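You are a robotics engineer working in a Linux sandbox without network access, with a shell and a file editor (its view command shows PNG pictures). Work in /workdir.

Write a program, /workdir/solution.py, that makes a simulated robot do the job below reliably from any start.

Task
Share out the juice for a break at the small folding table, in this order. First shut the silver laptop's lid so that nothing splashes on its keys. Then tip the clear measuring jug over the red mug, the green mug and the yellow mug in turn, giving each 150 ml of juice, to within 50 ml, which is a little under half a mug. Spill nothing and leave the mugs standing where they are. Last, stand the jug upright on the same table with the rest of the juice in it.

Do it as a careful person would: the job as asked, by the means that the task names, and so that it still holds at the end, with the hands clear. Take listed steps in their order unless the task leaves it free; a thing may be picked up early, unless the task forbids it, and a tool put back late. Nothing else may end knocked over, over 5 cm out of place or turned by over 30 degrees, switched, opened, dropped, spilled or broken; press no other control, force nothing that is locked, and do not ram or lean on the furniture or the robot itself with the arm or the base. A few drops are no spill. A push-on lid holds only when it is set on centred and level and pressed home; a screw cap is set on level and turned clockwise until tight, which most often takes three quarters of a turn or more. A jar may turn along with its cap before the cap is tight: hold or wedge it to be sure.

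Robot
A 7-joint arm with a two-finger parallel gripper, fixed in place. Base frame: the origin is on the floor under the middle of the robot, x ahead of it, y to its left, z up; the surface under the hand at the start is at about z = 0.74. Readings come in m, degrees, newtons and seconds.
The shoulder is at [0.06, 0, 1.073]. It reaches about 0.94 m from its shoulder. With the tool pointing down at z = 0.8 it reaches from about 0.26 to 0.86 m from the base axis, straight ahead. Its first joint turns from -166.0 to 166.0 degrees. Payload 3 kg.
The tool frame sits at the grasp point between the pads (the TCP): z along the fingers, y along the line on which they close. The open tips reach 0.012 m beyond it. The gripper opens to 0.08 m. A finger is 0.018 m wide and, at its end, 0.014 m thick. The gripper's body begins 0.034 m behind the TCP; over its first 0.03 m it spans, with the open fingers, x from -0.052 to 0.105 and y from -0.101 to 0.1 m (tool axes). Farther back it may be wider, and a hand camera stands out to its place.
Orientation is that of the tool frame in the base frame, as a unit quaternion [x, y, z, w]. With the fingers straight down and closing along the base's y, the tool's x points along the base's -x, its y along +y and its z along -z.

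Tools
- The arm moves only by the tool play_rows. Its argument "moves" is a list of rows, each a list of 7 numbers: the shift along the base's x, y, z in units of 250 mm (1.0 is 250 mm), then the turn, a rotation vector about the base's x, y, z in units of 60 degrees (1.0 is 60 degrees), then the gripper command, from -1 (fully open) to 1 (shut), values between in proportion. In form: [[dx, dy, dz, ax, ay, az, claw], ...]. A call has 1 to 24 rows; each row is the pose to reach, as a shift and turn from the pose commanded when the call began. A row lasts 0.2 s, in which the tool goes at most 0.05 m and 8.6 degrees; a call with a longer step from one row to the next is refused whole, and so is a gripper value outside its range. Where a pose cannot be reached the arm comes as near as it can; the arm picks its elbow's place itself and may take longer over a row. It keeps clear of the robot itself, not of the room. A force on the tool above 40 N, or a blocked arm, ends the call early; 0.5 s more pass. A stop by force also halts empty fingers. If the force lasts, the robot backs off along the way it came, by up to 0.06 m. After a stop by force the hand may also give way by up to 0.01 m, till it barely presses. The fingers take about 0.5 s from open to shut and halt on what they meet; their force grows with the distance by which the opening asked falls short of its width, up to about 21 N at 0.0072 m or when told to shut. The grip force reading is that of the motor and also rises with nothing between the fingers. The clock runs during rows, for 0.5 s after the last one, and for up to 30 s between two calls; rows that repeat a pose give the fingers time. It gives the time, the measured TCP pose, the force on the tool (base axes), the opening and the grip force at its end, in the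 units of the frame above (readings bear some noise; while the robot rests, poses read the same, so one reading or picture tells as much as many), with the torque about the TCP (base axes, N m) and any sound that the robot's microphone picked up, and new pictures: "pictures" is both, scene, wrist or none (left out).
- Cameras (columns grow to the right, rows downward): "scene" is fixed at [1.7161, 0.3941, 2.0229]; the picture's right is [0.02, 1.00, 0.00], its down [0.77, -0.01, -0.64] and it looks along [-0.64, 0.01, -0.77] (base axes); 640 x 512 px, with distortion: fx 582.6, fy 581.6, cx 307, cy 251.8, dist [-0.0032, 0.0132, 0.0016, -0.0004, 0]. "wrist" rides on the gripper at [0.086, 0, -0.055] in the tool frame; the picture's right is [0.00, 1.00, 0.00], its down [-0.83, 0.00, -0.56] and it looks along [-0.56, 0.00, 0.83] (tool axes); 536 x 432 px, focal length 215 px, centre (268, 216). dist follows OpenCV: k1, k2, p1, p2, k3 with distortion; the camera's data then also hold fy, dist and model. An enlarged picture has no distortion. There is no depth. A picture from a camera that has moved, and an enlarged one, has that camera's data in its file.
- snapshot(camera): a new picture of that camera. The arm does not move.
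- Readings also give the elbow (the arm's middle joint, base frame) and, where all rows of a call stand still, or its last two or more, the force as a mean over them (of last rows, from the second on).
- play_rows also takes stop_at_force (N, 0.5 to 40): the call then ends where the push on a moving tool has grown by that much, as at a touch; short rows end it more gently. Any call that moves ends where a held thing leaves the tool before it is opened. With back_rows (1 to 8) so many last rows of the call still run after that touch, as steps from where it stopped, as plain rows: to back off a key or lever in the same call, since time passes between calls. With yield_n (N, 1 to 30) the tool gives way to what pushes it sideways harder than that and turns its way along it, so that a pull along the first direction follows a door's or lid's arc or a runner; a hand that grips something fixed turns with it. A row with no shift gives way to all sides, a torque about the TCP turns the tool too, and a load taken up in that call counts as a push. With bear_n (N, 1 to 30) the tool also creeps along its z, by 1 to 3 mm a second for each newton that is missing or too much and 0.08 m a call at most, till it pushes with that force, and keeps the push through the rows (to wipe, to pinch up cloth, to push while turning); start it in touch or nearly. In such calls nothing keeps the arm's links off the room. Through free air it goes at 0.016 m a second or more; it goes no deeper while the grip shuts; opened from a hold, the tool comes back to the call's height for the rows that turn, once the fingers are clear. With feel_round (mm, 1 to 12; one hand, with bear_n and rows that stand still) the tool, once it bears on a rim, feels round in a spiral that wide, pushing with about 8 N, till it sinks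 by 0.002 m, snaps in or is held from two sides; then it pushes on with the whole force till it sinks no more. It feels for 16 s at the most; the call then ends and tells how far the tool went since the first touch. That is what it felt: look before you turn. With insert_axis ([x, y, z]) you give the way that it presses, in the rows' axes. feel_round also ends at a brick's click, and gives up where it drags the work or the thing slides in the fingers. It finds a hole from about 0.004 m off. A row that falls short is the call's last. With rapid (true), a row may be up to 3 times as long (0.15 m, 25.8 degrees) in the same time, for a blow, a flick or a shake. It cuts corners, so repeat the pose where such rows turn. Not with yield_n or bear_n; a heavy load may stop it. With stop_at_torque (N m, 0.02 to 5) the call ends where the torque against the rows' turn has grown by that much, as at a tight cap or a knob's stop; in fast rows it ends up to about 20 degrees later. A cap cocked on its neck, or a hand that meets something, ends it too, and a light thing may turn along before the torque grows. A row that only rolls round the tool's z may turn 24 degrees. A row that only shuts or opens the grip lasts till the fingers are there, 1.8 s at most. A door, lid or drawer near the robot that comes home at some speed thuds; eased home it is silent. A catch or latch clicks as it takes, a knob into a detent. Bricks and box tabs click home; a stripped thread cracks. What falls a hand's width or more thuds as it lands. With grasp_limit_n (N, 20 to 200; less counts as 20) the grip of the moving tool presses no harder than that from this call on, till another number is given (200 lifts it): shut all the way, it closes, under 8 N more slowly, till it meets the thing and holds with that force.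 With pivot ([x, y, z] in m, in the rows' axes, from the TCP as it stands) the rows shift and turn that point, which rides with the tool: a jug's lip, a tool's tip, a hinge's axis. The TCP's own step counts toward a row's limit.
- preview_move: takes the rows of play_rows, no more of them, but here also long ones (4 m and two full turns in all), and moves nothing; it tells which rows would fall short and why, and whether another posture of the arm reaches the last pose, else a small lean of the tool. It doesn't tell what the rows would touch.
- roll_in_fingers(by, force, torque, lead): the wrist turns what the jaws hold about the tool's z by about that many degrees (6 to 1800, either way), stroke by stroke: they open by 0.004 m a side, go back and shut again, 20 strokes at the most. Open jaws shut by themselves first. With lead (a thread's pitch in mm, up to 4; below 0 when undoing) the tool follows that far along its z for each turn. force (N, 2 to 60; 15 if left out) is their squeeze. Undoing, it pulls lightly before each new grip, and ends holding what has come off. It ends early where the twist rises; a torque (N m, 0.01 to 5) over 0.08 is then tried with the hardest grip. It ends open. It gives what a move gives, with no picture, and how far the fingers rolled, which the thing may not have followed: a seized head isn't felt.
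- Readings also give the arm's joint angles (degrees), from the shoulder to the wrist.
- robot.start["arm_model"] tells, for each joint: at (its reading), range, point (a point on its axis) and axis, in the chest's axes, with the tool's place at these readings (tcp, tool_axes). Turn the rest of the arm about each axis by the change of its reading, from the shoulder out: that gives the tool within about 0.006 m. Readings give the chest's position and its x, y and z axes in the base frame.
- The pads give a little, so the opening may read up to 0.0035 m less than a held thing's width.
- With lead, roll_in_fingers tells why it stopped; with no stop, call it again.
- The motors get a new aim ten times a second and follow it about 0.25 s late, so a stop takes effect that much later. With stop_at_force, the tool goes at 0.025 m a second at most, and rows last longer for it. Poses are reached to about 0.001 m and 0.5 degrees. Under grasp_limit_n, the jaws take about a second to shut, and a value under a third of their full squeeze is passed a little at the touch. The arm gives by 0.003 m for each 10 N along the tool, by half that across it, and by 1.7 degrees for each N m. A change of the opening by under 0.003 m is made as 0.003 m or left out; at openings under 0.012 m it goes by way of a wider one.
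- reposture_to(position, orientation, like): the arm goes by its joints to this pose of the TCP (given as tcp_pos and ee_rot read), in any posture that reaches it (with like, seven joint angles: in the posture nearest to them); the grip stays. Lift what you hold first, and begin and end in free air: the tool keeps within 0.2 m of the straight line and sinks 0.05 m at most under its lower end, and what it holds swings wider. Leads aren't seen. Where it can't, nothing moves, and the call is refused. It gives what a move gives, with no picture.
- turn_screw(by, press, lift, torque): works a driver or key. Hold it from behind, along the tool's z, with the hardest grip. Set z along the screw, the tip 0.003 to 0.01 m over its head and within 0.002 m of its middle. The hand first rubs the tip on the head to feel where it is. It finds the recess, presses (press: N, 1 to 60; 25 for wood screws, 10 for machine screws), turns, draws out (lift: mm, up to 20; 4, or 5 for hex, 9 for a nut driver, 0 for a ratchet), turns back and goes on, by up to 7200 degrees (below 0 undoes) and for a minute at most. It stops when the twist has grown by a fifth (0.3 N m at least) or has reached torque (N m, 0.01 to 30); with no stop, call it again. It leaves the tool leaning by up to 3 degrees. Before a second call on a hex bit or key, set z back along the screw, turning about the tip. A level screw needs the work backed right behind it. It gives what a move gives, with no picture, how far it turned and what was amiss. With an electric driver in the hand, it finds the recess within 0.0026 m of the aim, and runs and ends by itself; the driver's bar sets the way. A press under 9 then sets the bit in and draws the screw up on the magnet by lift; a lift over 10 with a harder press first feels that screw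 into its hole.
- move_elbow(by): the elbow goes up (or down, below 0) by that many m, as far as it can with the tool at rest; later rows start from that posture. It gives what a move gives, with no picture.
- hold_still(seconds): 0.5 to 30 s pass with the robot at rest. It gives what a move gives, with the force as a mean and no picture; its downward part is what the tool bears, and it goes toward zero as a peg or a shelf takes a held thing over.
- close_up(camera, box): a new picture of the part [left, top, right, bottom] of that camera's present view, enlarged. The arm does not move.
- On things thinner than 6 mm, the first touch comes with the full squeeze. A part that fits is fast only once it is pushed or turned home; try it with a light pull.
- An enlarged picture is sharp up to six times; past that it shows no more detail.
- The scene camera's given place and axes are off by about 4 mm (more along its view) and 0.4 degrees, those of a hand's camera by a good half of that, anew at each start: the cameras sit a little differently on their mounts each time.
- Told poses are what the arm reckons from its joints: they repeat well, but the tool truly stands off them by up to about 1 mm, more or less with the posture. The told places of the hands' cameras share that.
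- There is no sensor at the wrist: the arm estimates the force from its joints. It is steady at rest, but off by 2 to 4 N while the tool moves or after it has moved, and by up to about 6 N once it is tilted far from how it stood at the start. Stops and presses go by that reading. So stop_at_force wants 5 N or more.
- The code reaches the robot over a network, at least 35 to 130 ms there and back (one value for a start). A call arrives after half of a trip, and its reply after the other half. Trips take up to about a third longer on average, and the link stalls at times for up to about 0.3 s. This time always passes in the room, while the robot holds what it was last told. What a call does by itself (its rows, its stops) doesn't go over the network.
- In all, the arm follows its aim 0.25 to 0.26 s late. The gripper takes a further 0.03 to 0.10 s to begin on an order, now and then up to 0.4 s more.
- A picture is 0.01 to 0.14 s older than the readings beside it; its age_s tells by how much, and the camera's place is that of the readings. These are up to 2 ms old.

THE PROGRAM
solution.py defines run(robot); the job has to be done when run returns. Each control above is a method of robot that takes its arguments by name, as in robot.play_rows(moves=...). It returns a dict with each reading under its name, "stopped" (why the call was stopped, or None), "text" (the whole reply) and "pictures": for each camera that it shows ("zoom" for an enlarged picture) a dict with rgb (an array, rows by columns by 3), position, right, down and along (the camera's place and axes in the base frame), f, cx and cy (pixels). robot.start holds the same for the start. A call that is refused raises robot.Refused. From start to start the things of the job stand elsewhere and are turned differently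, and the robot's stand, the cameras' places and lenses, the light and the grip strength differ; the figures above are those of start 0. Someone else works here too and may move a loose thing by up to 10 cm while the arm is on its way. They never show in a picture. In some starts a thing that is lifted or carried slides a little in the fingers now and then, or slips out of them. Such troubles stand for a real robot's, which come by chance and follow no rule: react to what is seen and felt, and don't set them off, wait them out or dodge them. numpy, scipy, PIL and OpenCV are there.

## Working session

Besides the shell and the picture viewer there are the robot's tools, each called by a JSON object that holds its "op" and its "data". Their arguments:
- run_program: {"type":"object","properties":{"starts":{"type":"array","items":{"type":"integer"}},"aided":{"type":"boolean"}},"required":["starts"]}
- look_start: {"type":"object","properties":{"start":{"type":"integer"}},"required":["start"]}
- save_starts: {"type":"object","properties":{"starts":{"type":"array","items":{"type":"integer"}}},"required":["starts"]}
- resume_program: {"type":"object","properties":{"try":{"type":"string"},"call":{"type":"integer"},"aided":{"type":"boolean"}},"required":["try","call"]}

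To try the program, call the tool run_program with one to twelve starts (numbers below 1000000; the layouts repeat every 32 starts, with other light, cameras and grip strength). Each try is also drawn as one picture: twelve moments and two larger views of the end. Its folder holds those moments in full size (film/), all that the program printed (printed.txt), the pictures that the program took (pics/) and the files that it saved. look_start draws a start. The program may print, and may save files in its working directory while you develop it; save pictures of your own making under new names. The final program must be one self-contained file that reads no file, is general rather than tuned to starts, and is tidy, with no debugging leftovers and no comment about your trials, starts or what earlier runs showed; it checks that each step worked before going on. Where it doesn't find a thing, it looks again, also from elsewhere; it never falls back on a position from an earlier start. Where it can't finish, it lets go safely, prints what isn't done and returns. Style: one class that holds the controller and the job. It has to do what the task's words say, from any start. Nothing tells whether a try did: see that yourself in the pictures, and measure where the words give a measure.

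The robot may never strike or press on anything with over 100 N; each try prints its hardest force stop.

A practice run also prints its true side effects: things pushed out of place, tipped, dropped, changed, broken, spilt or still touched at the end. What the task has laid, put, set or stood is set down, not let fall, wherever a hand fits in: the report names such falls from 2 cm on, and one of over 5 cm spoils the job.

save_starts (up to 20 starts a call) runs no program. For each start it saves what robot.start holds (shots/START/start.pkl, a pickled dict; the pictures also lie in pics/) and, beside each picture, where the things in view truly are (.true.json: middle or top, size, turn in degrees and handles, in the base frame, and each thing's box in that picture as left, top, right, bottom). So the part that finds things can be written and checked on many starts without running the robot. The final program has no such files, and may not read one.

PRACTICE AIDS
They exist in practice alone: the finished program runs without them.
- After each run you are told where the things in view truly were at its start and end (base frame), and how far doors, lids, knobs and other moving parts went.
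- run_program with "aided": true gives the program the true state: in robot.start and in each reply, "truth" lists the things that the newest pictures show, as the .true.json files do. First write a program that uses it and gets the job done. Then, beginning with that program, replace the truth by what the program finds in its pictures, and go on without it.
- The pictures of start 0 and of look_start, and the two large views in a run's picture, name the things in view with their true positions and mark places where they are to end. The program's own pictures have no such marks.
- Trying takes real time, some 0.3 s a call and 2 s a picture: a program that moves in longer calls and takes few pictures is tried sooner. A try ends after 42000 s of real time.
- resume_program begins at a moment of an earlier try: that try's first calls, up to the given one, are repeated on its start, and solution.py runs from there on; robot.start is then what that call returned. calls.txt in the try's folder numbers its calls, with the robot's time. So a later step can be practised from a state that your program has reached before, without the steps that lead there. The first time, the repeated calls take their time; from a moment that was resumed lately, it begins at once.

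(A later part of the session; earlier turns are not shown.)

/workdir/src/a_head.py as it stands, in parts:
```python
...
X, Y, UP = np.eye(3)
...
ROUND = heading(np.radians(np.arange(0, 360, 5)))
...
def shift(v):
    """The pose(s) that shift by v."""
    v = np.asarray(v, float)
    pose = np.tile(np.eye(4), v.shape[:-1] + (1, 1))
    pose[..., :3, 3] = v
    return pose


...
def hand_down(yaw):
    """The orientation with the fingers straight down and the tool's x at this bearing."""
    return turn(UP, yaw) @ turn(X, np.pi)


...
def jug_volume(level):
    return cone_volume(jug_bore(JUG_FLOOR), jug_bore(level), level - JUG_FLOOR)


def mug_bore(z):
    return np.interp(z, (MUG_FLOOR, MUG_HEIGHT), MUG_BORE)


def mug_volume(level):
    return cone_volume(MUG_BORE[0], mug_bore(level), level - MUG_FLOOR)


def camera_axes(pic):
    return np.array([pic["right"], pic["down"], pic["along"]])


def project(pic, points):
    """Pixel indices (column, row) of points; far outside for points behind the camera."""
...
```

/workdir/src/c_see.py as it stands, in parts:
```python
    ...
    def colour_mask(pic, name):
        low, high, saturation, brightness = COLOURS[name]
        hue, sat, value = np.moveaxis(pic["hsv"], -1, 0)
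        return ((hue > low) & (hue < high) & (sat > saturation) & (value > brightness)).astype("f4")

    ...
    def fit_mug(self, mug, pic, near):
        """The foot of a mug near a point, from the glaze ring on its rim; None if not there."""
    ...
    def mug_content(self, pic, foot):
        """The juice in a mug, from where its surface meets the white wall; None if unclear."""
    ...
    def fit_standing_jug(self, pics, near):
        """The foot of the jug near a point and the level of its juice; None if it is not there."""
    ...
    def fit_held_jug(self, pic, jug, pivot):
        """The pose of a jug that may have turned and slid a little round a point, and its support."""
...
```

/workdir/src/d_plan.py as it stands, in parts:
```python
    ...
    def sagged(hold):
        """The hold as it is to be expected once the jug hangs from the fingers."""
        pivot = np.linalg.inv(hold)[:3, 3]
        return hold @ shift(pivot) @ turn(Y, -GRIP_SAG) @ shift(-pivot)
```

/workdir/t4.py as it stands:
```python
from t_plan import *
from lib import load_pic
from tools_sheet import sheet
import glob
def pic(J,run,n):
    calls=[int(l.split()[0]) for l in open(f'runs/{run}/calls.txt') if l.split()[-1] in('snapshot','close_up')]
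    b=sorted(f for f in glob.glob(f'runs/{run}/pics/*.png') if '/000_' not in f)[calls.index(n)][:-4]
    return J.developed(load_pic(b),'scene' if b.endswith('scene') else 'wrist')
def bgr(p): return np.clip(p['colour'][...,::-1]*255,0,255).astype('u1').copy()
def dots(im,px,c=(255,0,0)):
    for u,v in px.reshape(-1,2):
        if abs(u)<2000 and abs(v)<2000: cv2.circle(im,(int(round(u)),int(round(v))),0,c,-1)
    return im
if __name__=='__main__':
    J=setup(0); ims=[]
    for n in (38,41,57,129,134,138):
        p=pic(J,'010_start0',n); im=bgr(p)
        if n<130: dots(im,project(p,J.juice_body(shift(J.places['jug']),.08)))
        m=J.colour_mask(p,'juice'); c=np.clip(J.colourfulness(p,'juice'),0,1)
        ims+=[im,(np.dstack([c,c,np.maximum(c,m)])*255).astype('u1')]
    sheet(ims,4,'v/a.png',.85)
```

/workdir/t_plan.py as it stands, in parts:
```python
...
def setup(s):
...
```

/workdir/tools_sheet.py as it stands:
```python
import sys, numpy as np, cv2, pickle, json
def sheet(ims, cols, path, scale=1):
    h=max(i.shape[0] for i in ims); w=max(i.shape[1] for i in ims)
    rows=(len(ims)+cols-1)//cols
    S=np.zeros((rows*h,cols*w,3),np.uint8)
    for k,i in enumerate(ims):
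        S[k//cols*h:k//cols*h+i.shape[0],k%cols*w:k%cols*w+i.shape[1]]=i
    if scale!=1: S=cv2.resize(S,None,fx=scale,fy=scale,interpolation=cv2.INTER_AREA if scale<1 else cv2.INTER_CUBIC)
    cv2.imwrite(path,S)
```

```bash
cd /workdir; cat runs/011_start0/log.txt | cut -c1-230; grep -v "fit_mug\|mug_content\|fit_standing" runs/011_start1/log.txt | cut -c1-230
```

```text
real start Wed Dec 30 13:58:51 2026
mount [-0.001   0.0004 -0.0064] gains {'scene': array([0.89755352, 0.973466  , 1.16468254]), 'wrist': array([0.91706539, 0.97292724, 1.13412229])}
[4 5.3] refine_laptops(arr(200, 4), (pic, pic), ((2, 0.0060, 30), (1, 0.0020, 1))) -> ([0.7979, 0.585, 4.6383, 0.6621], 0.7895) ERR [-10.1, -3.0] yaw -0.1 angle 37.9/37.5 (3.9s)
[7 18.5] fit_mug(red, pic, [0.5241, 0.5359, 0.74]) -> [0.529, 0.5346, 0.7403] (0.2s)
[7 18.5] mug_content(pic, [0.529, 0.5346, 0.7403]) -> 0.0000 (0.0s)
[7 18.5] measure_mug(red, [0.5241, 0.5359, 0.74]) -> True ERR red [0.9, -1.4, 0.0] handle 1.0 (0.2s)
[10 21.6] fit_mug(green, pic, [0.5481, 0.2319, 0.74]) -> [0.5509, 0.2348, 0.7402] (0.1s)
[10 21.6] mug_content(pic, [0.5509, 0.2348, 0.7402]) -> 0.0000 (0.0s)
[10 21.6] measure_mug(green, [0.5481, 0.2319, 0.74]) -> True ERR green [0.9, 0.1, 0.0] handle 0.0 (0.2s)
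[13 24.1] fit_mug(yellow, pic, [0.3721, 0.3599, 0.74]) -> [0.3912, 0.3602, 0.7397] (0.2s)
[13 24.1] mug_content(pic, [0.3912, 0.3602, 0.7397]) -> 0.0000 (0.0s)
[13 24.1] measure_mug(yellow, [0.3721, 0.3599, 0.74]) -> True ERR yellow [-0.7, -1.1, 0.0] handle -1.0 (0.2s)
[13 24.1] survey() -> None table 0.7402 ERR jug [-3.6, -1.1, 0.2] handle - (10.9s)
[19 30.4] refine_laptops(arr(80, 4), (pic, pic), ((3, 0.0080, 20), (1, 0.0020, 5), (0, 0.0007, 1))) -> ([0.8103, 0.5866, 4.6318, 0.6378], 0.7509) ERR [2.3, -1.4] yaw -0.5 angle 36.5/37.5 (5.3s)
[32 52.6] refine_laptops(arr(80, 4), (pic, pic), ((3, 0.0080, 20), (1, 0.0020, 5), (0, 0.0007, 1))) -> ([0.8085, 0.5875, 4.6442, 0.0008], 0.7863) ERR [1.5, 0.5] yaw -0.1 angle 0.0/-0.0 (5.0s)
[32 52.6] shut_laptop() -> None (10.7s)
[35 62.5] fit_standing_jug((pic), [0.2641, 0.5719, 0.7402]) -> ([0.2729, 0.5732, 0.7402], 0.0709) (0.1s)
[38 65.7] fit_standing_jug((pic), [0.2729, 0.5732, 0.7402]) -> ([0.2687, 0.5729, 0.7402], 0.0749) (0.0s)
[38 65.7] fit_standing_jug((pic, pic), [0.2687, 0.5729, 0.7402]) -> ([0.2693, 0.5723, 0.7402], 0.0763) (0.1s)
[38 65.7] fit_jug_handle((pic, pic), [0.2693, 0.5723, 0.7402]) -> ([0.2678, 0.5718, 0.7402], 4.7449, 0.1707) (3.7s)
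[38 65.7] measure_jug([0.2641, 0.5719, 0.7402]) -> True ERR jug [0.1, -1.2, 0.2] handle 0.9 juice 598.3515218827272 (4.0s)
[41 77.0] fit_standing_jug((pic), [0.2678, 0.5718, 0.7402]) -> ([0.2691, 0.5737, 0.7402], 0.0754) (0.0s)
[41 77.0] jug_is_there() -> True juice 594 (0.1s)
[43 78.3] fit_standing_jug((pic), [0.2678, 0.5718, 0.7402]) -> ([0.2687, 0.572, 0.7402], 0.0782) (0.0s)
[43 78.3] jug_is_there() -> True juice 605 (0.1s)
[45 82.9] grip(1.0000) -> None w 0.0485 F [-1.9, 3.8, -0.3] (0.0s)
[47 86.7] fit_held_jug(pic, arr(4, 4), [0.0799, 0.0003, 0.1154]) -> (arr(4, 4), 0.6522) tcp_in_jug [78.5, -0.8, 117.8] up_in_jug [3.84, 0.52] centre_err [1.3, -0.3, 0.0] true tilt 4 yawerr 0.3 (2.8s)
[47 86.7] check_hold() -> True tcp_in_jug [78.5, -0.8, 117.8] up_in_jug [3.84, 0.52] centre_err [1.3, -0.3, 0.0] true tilt 4 yawerr 0.3 w 0.0481 (2.8s)
[47 86.7] pick_up_jug() -> None (10.5s)
[50 92.5] fit_mug(red, pic, [0.529, 0.5346, 0.7402]) -> [0.5303, 0.5345, 0.7402] (0.2s)
[50 92.5] mug_content(pic, [0.5303, 0.5345, 0.7402]) -> 0.0000 (0.0s)
[50 92.5] measure_mug(red, [0.529, 0.5346, 0.7402]) -> True ERR red [2.2, -1.5, 0.2] handle 1.0 (0.2s)
[51 92.5] fit_held_jug(pic, arr(4, 4), [0.0785, -0.0008, 0.1178]) -> (arr(4, 4), 0.6641) tcp_in_jug [77.9, -0.2, 117.8] up_in_jug [0.68, -0.71] centre_err [-0.4, -1.0, -1.6] true tilt 0 yawerr -0.2 (2.4s)
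[51 92.5] check_hold() -> True tcp_in_jug [78.2, -0.6, 117.8] up_in_jug [0.42, -0.06] centre_err [0.3, -0.3, -1.3] true tilt 0 yawerr -0.2 w 0.0481 (2.4s)
  tilted 55 106.0 38 [-0.1, 1.4, -7.8] 0.0477
[57 111.0] pour(red, 150.0000) -> (52.5217, 0.0000) juice 605 bias 1.00 real 14:07:16 (0.5s)
[60 112.5] fit_mug(red, pic, [0.5303, 0.5345, 0.7402]) -> [0.5304, 0.5373, 0.74] (0.1s)
[60 112.5] mug_content(pic, [0.5304, 0.5373, 0.74]) -> 44.3704 (0.0s)
[60 112.5] measure_mug(red, [0.5303, 0.5345, 0.7402]) -> True ERR red [2.3, -1.6, 0.2] handle -2.0 (0.2s)
[61 112.5] fit_held_jug(pic, arr(4, 4), [0.0782, -0.0006, 0.1178]) -> (arr(4, 4), 0.6538) tcp_in_jug [78.2, -1.5, 117.7] up_in_jug [-0.58, 0.22] centre_err [1.9, -0.1, -0.1] true tilt 1 yawerr 0.2 (2.9s)
[61 112.5] check_hold() -> True tcp_in_jug [78.2, -1.0, 117.8] up_in_jug [-0.16, 0.13] centre_err [1.2, -0.4, -0.6] true tilt 1 yawerr 0.2 w 0.0477 (3.0s)
  tilted 66 131.4 41 [0.1, 1.4, -6.5] 0.0477
[68 136.0] pour(red, 105.6296) -> (56.9999, 0.0000) juice 560 bias 5.48 real 14:12:59 (0.5s)
[71 138.2] fit_mug(red, pic, [0.5304, 0.5373, 0.7402]) -> [0.5315, 0.5356, 0.7399] (0.1s)
[71 138.2] mug_content(pic, [0.5315, 0.5356, 0.7399]) -> 132.7181 (0.0s)
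[71 138.2] measure_mug(red, [0.5304, 0.5373, 0.7402]) -> True ERR red [1.7, -1.1, 0.2] handle 0.0 (0.2s)
[71 138.2] serve(red) -> None served {'red': 132.71812831561232, 'green': 0.0, 'yellow': 0.0} juice 472 bias 6.18 (7.2s)
[74 142.7] fit_mug(green, pic, [0.5509, 0.2348, 0.7402]) -> [0.5512, 0.2348, 0.7405] (0.1s)
[74 142.7] mug_content(pic, [0.5512, 0.2348, 0.7405]) -> 0.0000 (0.0s)
[74 142.7] measure_mug(green, [0.5509, 0.2348, 0.7402]) -> True ERR green [1.1, 0.2, 0.2] handle 0.0 (0.2s)
[75 142.7] fit_held_jug(pic, arr(4, 4), [0.0782, -0.001, 0.1178]) -> (arr(4, 4), 0.6727) tcp_in_jug [78.4, 0.8, 117.5] up_in_jug [0.03, 0.79] centre_err [0.3, -1.0, 0.5] true tilt 1 yawerr 0.4 (2.7s)
[75 142.7] check_hold() -> True tcp_in_jug [78.3, -0.3, 117.7] up_in_jug [0.08, 0.52] centre_err [-0.6, -1.7, 0.3] true tilt 1 yawerr 0.0 w 0.0477 (2.7s)
  tilted 79 158.2 44 [-3.5, 1.4, -2.4] 0.0477
[81 162.9] pour(green, 150.0000) -> (63.2489, 0.0000) juice 472 bias 6.18 real 14:17:23 (0.5s)
[84 164.3] fit_mug(green, pic, [0.5512, 0.2348, 0.7402]) -> [0.5538, 0.2347, 0.7402] (0.1s)
[84 164.3] mug_content(pic, [0.5538, 0.2347, 0.7402]) -> 102.6141 (0.0s)
[84 164.3] measure_mug(green, [0.5512, 0.2348, 0.7402]) -> True ERR green [1.7, 0.0, 0.2] handle 0.0 (0.2s)
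[85 164.3] fit_held_jug(pic, arr(4, 4), [0.0783, -0.0003, 0.1177]) -> (arr(4, 4), 0.6483) tcp_in_jug [78.3, 1.2, 118.4] up_in_jug [-1.02, -0.24] centre_err [0.8, -0.4, -0.2] true tilt 1 yawerr -0.2 (2.9s)
[85 164.3] check_hold() -> True tcp_in_jug [78.3, 0.3, 118.0] up_in_jug [-0.39, -0.09] centre_err [0.2, -1.0, -0.4] true tilt 1 yawerr 0.1 w 0.0477 (2.9s)
  tilted 89 178.4 49 [-2.3, 2.8, -2.8] 0.0477
[91 183.2] pour(green, 47.3859) -> (65.2896, 0.0000) juice 369 bias 8.22 real 14:20:29 (0.4s)
[94 184.8] fit_mug(green, pic, [0.5538, 0.2347, 0.7402]) -> [0.5552, 0.2349, 0.7402] (0.1s)
[94 184.8] mug_content(pic, [0.5552, 0.2349, 0.7402]) -> 188.1827 (0.0s)
[94 184.8] measure_mug(green, [0.5538, 0.2347, 0.7402]) -> True ERR green [1.2, 0.3, 0.2] handle 0.0 (0.2s)
[94 184.8] serve(green) -> None served {'red': 132.71812831561232, 'green': 188.1826629285223, 'yellow': 0.0} juice 284 bias 6.50 (7.2s)
[97 187.9] fit_mug(yellow, pic, [0.3912, 0.3602, 0.7402]) -> [0.3911, 0.3602, 0.7395] (0.1s)
[97 187.9] mug_content(pic, [0.3911, 0.3602, 0.7395]) -> 0.0000 (0.0s)
[97 187.9] measure_mug(yellow, [0.3912, 0.3602, 0.7402]) -> True ERR yellow [-0.8, -1.2, 0.2] handle -1.0 (0.2s)
[98 187.9] fit_held_jug(pic, arr(4, 4), [0.0783, 0.0003, 0.118]) -> (arr(4, 4), 0.7286) tcp_in_jug [78.2, -0.1, 117.9] up_in_jug [-1.23, -0.39] centre_err [0.8, -1.1, 0.2] true tilt 1 yawerr 0.1 (2.5s)
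[98 187.9] check_hold() -> True tcp_in_jug [78.2, 0.1, 117.9] up_in_jug [-0.53, -0.18] centre_err [0.4, -0.9, -0.6] true tilt 1 yawerr 0.1 w 0.0477 (2.5s)
  tilted 102 201.7 53 [-2.2, 1.8, -3.0] 0.0477
[104 206.6] pour(yellow, 150.0000) -> (73.1927, 0.0000) juice 284 bias 6.50 real 14:24:07 (0.4s)
[107 208.1] fit_mug(yellow, pic, [0.3911, 0.3602, 0.7402]) -> [0.3911, 0.3603, 0.7395] (0.1s)
[107 208.1] mug_content(pic, [0.3911, 0.3603, 0.7395]) -> 101.6791 (0.0s)
[107 208.1] measure_mug(yellow, [0.3911, 0.3602, 0.7402]) -> True ERR yellow [-0.9, -1.0, 0.2] handle -1.0 (0.2s)
[108 208.1] fit_held_jug(pic, arr(4, 4), [0.0782, 0.0001, 0.1179]) -> (arr(4, 4), 0.6637) tcp_in_jug [78.0, 0.1, 117.0] up_in_jug [0.36, -0.31] centre_err [-0.5, -0.6, 0.3] true tilt 1 yawerr -0.0 (2.6s)
[108 208.1] check_hold() -> True tcp_in_jug [78.1, 0.1, 117.6] up_in_jug [0.26, -0.08] centre_err [-0.4, -0.8, -0.2] true tilt 1 yawerr -0.0 w 0.0477 (2.6s)
  tilted 112 222.1 58 [-1.5, 1.0, -1.1] 0.0477
[114 227.2] pour(yellow, 48.3209) -> (76.0264, 0.0000) juice 182 bias 9.33 real 14:26:34 (0.4s)
[117 228.7] fit_mug(yellow, pic, [0.3911, 0.3603, 0.7402]) -> [0.3914, 0.3604, 0.7395] (0.1s)
[117 228.7] mug_content(pic, [0.3914, 0.3604, 0.7395]) -> 143.1478 (0.0s)
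[117 228.7] measure_mug(yellow, [0.3911, 0.3603, 0.7402]) -> True ERR yellow [-0.6, -1.0, 0.2] handle -1.0 (0.2s)
[117 228.7] serve(yellow) -> None served {'red': 132.71812831561232, 'green': 188.1826629285223, 'yellow': 143.14778990115758} juice 141 bias 9.76 (6.5s)
  STOP 121 stopped in row 9: the force on the tool changed by as much as was asked; the commanded pose now lies on the row's line, as far along as the tool got [-1.9, 0.2, -2.9]
[122 238.7] grip(-0.8500) -> None w 0.0736 F [-1.5, 2.1, -2.1] (0.0s)
[123 241.3] stand_jug() -> None ERR jug [-0.1, -0.9, 0.2] handle 1.0 (0.1s)
real 1691.8950729370117 Wed Dec 30 14:27:03 2026
real start Wed Dec 30 13:58:51 2026
mount [-0.0019  0.0015  0.0035] gains {'scene': array([0.88685015, 0.97643098, 1.17886179]), 'wrist': array([0.88709677, 0.96491228, 1.19565217])}
[4 5.4] refine_laptops(arr(200, 4), (pic, pic), ((2, 0.0060, 30), (1, 0.0020, 1))) -> ([0.8587, 0.5337, 4.6289, 0.6424], 0.6695) ERR [0.7, -4.3] yaw -0.6 angle 36.8/37.5 (3.9s)
[7 18.7] measure_mug(red, [0.6119, 0.56, 0.74]) -> True ERR red [-0.8, -1.3, 0.0] handle 97.0 (0.2s)
[10 21.3] measure_mug(green, [0.5159, 0.32, 0.74]) -> True ERR green [-0.4, 1.3, 0.0] handle -1.0 (0.2s)
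[13 23.9] measure_mug(yellow, [0.3079, 0.368, 0.74]) -> True ERR yellow [0.4, -0.2, 0.0] handle 1.0 (0.2s)
[13 23.9] survey() -> None table 0.7406 ERR jug [-0.2, 3.2, 0.6] handle - (11.0s)
[19 32.3] refine_laptops(arr(80, 4), (pic, pic), ((3, 0.0080, 20), (1, 0.0020, 5), (0, 0.0007, 1))) -> ([0.8571, 0.5369, 4.647, 0.6392], 0.7443) ERR [-0.9, -1.1] yaw 0.4 angle 36.6/37.5 (5.5s)
[32 55.2] refine_laptops(arr(80, 4), (pic, pic), ((3, 0.0080, 20), (1, 0.0020, 5), (0, 0.0007, 1))) -> ([0.8576, 0.5383, 4.6509, 0.003], 0.8018) ERR [0.6, 1.3] yaw 0.3 angle 0.2/-0.0 (5.0s)
[32 55.2] shut_laptop() -> None (10.9s)
[38 68.2] fit_jug_handle((pic, pic), [0.3677, 0.5529, 0.7406]) -> ([0.3668, 0.5534, 0.7406], 6.1640, 0.2135) (3.6s)
[38 68.2] measure_jug([0.3679, 0.556, 0.7406]) -> True ERR jug [-1.3, 0.6, 0.6] handle 0.2 juice 606.7934205247874 (3.9s)
[41 77.1] jug_is_there() -> True juice 601 (0.1s)
[43 78.5] jug_is_there() -> True juice 604 (0.1s)
[45 83.2] grip(1.0000) -> None w 0.0484 F [-1.3, 2.1, -0.4] (0.0s)
[47 87.0] fit_held_jug(pic, arr(4, 4), [0.0799, -0.0003, 0.1145]) -> (arr(4, 4), 0.6634) tcp_in_jug [79.0, -0.0, 116.7] up_in_jug [4.18, -0.42] centre_err [-1.2, 0.2, -0.0] true tilt 4 yawerr -0.2 (2.8s)
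[47 87.0] check_hold() -> True tcp_in_jug [79.5, -0.2, 115.4] up_in_jug [3.78, -0.15] centre_err [-2.1, 0.7, 1.6] true tilt 4 yawerr -0.2 w 0.0481 (2.9s)
[47 87.0] pick_up_jug() -> None (10.4s)
[50 94.8] measure_mug(red, [0.6115, 0.5649, 0.7406]) -> True ERR red [-1.8, -2.8, 0.6] handle 1.0 (0.2s)
[51 94.8] fit_held_jug(pic, arr(4, 4), [0.0795, -0.0002, 0.1154]) -> (arr(4, 4), 0.6606) tcp_in_jug [79.2, -0.0, 116.0] up_in_jug [-0.2, 0.64] centre_err [-0.6, -1.9, 1.2] true tilt 0 yawerr -0.1 (2.5s)
[51 94.8] check_hold() -> True tcp_in_jug [79.4, -0.1, 115.6] up_in_jug [-0.15, 0.26] centre_err [-0.5, -2.1, 1.5] true tilt 0 yawerr -0.1 w 0.0481 (2.5s)
  tilted 56 114.2 38 [1.9, 1.1, -7.3] 0.0481
[58 118.5] pour(red, 150.0000) -> (52.5520, 0.0000) juice 604 bias 1.00 real 14:07:32 (0.5s)
[62 125.5] measure_mug(red, [0.6104, 0.5635, 0.7406]) -> True ERR red [-2.0, -3.0, 0.6] handle 1.0 (0.2s)
[63 125.5] fit_held_jug(pic, arr(4, 4), [0.0794, -0.0001, 0.1156]) -> (arr(4, 4), 0.6402) tcp_in_jug [79.7, -0.1, 116.5] up_in_jug [-0.3, 0.33] centre_err [-1.5, -1.7, 0.7] true tilt 0 yawerr -0.1 (3.0s)
[63 125.5] check_hold() -> True tcp_in_jug [79.5, -0.1, 116.0] up_in_jug [0.1, 0.23] centre_err [-1.2, -1.3, 0.7] true tilt 0 yawerr -0.0 w 0.0479 (3.0s)
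  tilted 68 144.8 42 [0.8, -0.3, -3.7] 0.0479
[70 149.3] pour(red, 86.3652) -> (56.1550, 0.0000) juice 540 bias 4.60 real 14:13:38 (0.5s)
[74 156.3] measure_mug(red, [0.6093, 0.5643, 0.7406]) -> True ERR red [-1.5, -2.4, 0.6] handle 1.0 (0.2s)
[74 156.3] serve(red) -> None served {'red': 132.71812831561232, 'green': 0.0, 'yellow': 0.0} juice 471 bias 5.31 (7.3s)
[77 160.6] measure_mug(green, [0.5176, 0.3171, 0.7406]) -> True ERR green [-1.4, 0.8, 0.6] handle -1.0 (0.2s)
[78 160.6] fit_held_jug(pic, arr(4, 4), [0.0795, -0.0001, 0.116]) -> (arr(4, 4), 0.7372) tcp_in_jug [79.1, -0.1, 116.5] up_in_jug [0.76, -0.23] centre_err [-0.9, -0.2, 0.1] true tilt 0 yawerr 0.3 (2.6s)
[78 160.6] check_hold() -> True tcp_in_jug [79.4, -0.1, 116.2] up_in_jug [0.35, -0.1] centre_err [-1.5, 0.1, 0.9] true tilt 0 yawerr 0.1 w 0.0479 (2.6s)
  tilted 82 174.3 45 [1.3, 0.0, -2.8] 0.0479
[84 178.8] pour(green, 150.0000) -> (62.4066, 0.0000) juice 471 bias 5.31 real 14:19:04 (0.5s)
[87 180.2] measure_mug(green, [0.5166, 0.3166, 0.7406]) -> True ERR green [-1.6, 0.9, 0.6] handle -1.0 (0.2s)
[88 180.2] fit_held_jug(pic, arr(4, 4), [0.0794, -0.0001, 0.1162]) -> (arr(4, 4), 0.6840) tcp_in_jug [79.9, 0.1, 116.3] up_in_jug [0.01, 0.53] centre_err [-1.4, 0.9, 0.7] true tilt 0 yawerr 0.4 (2.5s)
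[88 180.2] check_hold() -> True tcp_in_jug [79.6, -0.0, 116.2] up_in_jug [0.16, 0.13] centre_err [-0.9, 0.9, 0.6] true tilt 0 yawerr 0.1 w 0.0479 (2.5s)
  tilted 92 194.1 49 [0.3, 0.5, -5.0] 0.0479
[94 198.9] pour(green, 43.6421) -> (64.2916, 0.0000) juice 365 bias 7.19 real 14:23:10 (0.4s)
[97 200.3] measure_mug(green, [0.5154, 0.3177, 0.7406]) -> True ERR green [-1.2, 1.3, 0.6] handle -1.0 (0.2s)
[97 200.3] serve(green) -> None served {'red': 132.71812831561232, 'green': 174.68785145968525, 'yellow': 0.0} juice 296 bias 6.09 (6.7s)
[100 203.6] measure_mug(yellow, [0.3045, 0.3611, 0.7406]) -> True ERR yellow [0.3, -0.1, 0.6] handle 1.0 (0.2s)
[101 203.6] fit_held_jug(pic, arr(4, 4), [0.0796, -0.0, 0.1162]) -> (arr(4, 4), 0.7001) tcp_in_jug [78.8, 0.8, 115.7] up_in_jug [0.15, 1.0] centre_err [-1.3, 0.5, 0.8] true tilt 0 yawerr 0.4 (2.4s)
[101 203.6] check_hold() -> True tcp_in_jug [79.2, 0.3, 116.0] up_in_jug [-0.05, 0.36] centre_err [-1.8, 0.9, 0.7] true tilt 0 yawerr 0.3 w 0.0479 (2.5s)
  tilted 105 218.2 52 [1.6, 1.3, -1.2] 0.0479
[107 223.1] pour(yellow, 150.0000) -> (71.9924, 0.0000) juice 296 bias 6.09 real 14:26:56 (0.4s)
[110 224.5] measure_mug(yellow, [0.3044, 0.3612, 0.7406]) -> True ERR yellow [0.9, -0.4, 0.6] handle 1.0 (0.2s)
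[111 224.5] fit_held_jug(pic, arr(4, 4), [0.0792, 0.0003, 0.116]) -> (arr(4, 4), 0.7066) tcp_in_jug [78.4, 0.6, 116.2] up_in_jug [-0.38, 0.17] centre_err [-0.3, 0.1, 1.1] true tilt 1 yawerr -0.0 (2.3s)
[111 224.5] check_hold() -> True tcp_in_jug [78.9, 0.4, 116.1] up_in_jug [-0.22, 0.12] centre_err [-0.3, 0.5, 1.1] true tilt 1 yawerr -0.0 w 0.0479 (2.3s)
  tilted 115 238.5 56 [2.1, 2.3, -2.5] 0.0479
[117 243.7] pour(yellow, 58.5843) -> (75.2541, 0.0000) juice 205 bias 9.35 real 14:29:24 (0.3s)
[120 245.2] measure_mug(yellow, [0.3049, 0.361, 0.7406]) -> True ERR yellow [1.3, -0.2, 0.6] handle 1.0 (0.2s)
[120 245.2] serve(yellow) -> None served {'red': 132.71812831561232, 'green': 174.68785145968525, 'yellow': 131.77204662726203} juice 165 bias 10.41 (6.1s)
  STOP 124 stopped in row 9: the force on the tool changed by as much as was asked; the commanded pose now lies on the row's line, as far along as the tool got [0.6, -1.4, -1.7]
[125 253.1] grip(-0.8500) -> None w 0.0738 F [1.0, -0.1, -0.4] (0.0s)
[126 255.7] stand_jug() -> None ERR jug [0.9, 1.0, 0.6] handle 0.0 (0.1s)
real 1859.28125166893 Wed Dec 30 14:29:51 2026
```

View /workdir/runs/011_start0/film.png

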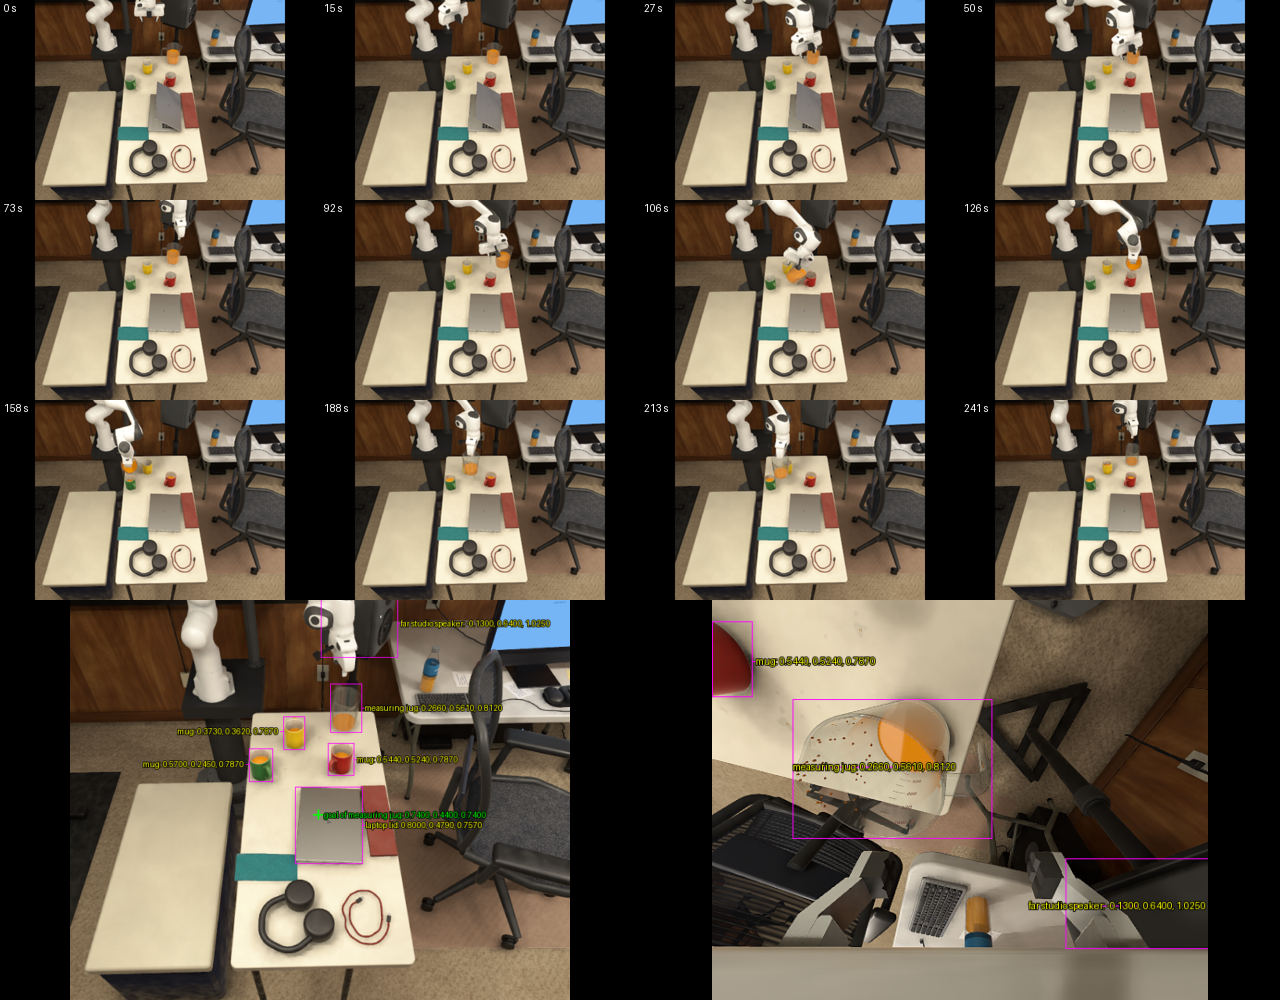

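```bash
cd /workdir; cat >> t4.py <<'EOF'
def tool(J,p):
    h=J.hand_camera; T=np.eye(4); T[:3,:3]=Rotation.from_matrix(camera_axes(p).T@np.linalg.inv(camera_axes(h).T)).as_matrix(); T[:3,3]=p['position']-T[:3,:3]@h['position']; return T
EOF
cat > t10.py <<'EOF'
from t4 import *
import re
for s,run in((0,'011_start0'),(1,'011_start1')):
    J=setup(s); ims=[]; L=open(f'runs/{run}/log.txt').read()
    for n in map(int,re.findall(r'\[(\d+) [\d.]+\] fit_held_jug',L)):
        p=pic(J,run,n); T=tool(J,p); side=np.sign(project(p,T[:3,3]+.05*T[:3,1])[0]-268)
        m=J.colour_mask(p,'juice')[130:330]; side=1 if m[:,300:].sum()>m[:,:236].sum() else -1
        for sd in(1,-1):
            hold=J.sagged(np.linalg.inv(shift([.08,0,.116])@hand_down(sd*np.pi/2)))
            if np.sign(hold[1,3])==side: break
        j,sup=J.fit_held_jug(p,T@hold,np.array([.08,0,.116])); J.table=j[2,3]
        f=J.fit_standing_jug([p],j[:3,3]); print(run,n,round(sup,2),f and (((f[0]-j[:3,3]-f[1]*j[:3,2])*1e3).round(1)[:2],round(f[1],4),round(jug_volume(f[1]))))
    print(re.findall(r'mug_content.*-> ([\d.]+)',L))
    if s==0:
      J.table=.74
      for n,m in((60,'red'),(71,'red'),(84,'green'),(94,'green'),(107,'yellow'),(117,'yellow')):
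        p=pic(J,run,n); f=J.fit_mug(m,p,J.places[m]); v=J.mug_content(p,f); z=np.interp(v,mug_volume(np.linspace(.008,.095)),np.linspace(.008,.095))
        k=2; im=cv2.resize(bgr(p),None,fx=k,fy=k,interpolation=cv2.INTER_CUBIC)
        for u,w in (project(p,f+z*UP+mug_bore(z)*ROUND[::2])+.5)*k-.5: cv2.circle(im,(int(round(u)),int(round(w))),2,(255,0,0),-1)
        u,w=(project(p,f+.07*UP)*k).astype(int); ims.append(im[max(0,w-300):w+300,max(0,u-300):u+300])
      sheet(ims,3,'v/a.png')
EOF
python t10.py
```

```text
011_start0 47 0.65 (array([ 0.1, -0.7]), np.float64(0.0792), 624)
011_start0 51 0.65 (array([1.1, 0.2]), np.float64(0.079), 622)
011_start0 61 0.63 (array([0.5, 0.9]), np.float64(0.068), 524)
011_start0 75 0.66 (array([-1.3, -0.1]), np.float64(0.0605), 459)
011_start0 85 0.63 (array([-0.7, -0.4]), np.float64(0.043), 312)
011_start0 98 0.64 (array([-0.6, -0.1]), np.float64(0.0368), 262)
011_start0 108 0.63 (array([-0.8, -1.6]), np.float64(0.0204), 132)
['0.0000', '0.0000', '0.0000', '0.0000', '44.3704', '132.7181', '0.0000', '102.6141', '188.1827', '0.0000', '101.6791', '143.1478']
011_start1 47 0.64 (array([-1.7,  1. ]), np.float64(0.0789), 622)
011_start1 51 0.64 (array([-0.4,  0.6]), np.float64(0.0795), 626)
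011_start1 63 0.63 (array([-0.9,  1. ]), np.float64(0.0717), 557)
011_start1 78 0.69 (array([-0.6,  0.3]), np.float64(0.0596), 452)
011_start1 88 0.69 (array([-1.7, -1.3]), np.float64(0.0441), 321)
011_start1 101 0.69 (array([-0.4,  0.5]), np.float64(0.0367), 261)
011_start1 111 0.69 (array([1.6, 2.1]), np.float64(0.0211), 137)
['0.0000', '0.0000', '0.0000', '0.0000', '63.6348', '132.7181', '0.0000', '106.3579', '174.6879', '0.0000', '91.4157', '131.7720']
```

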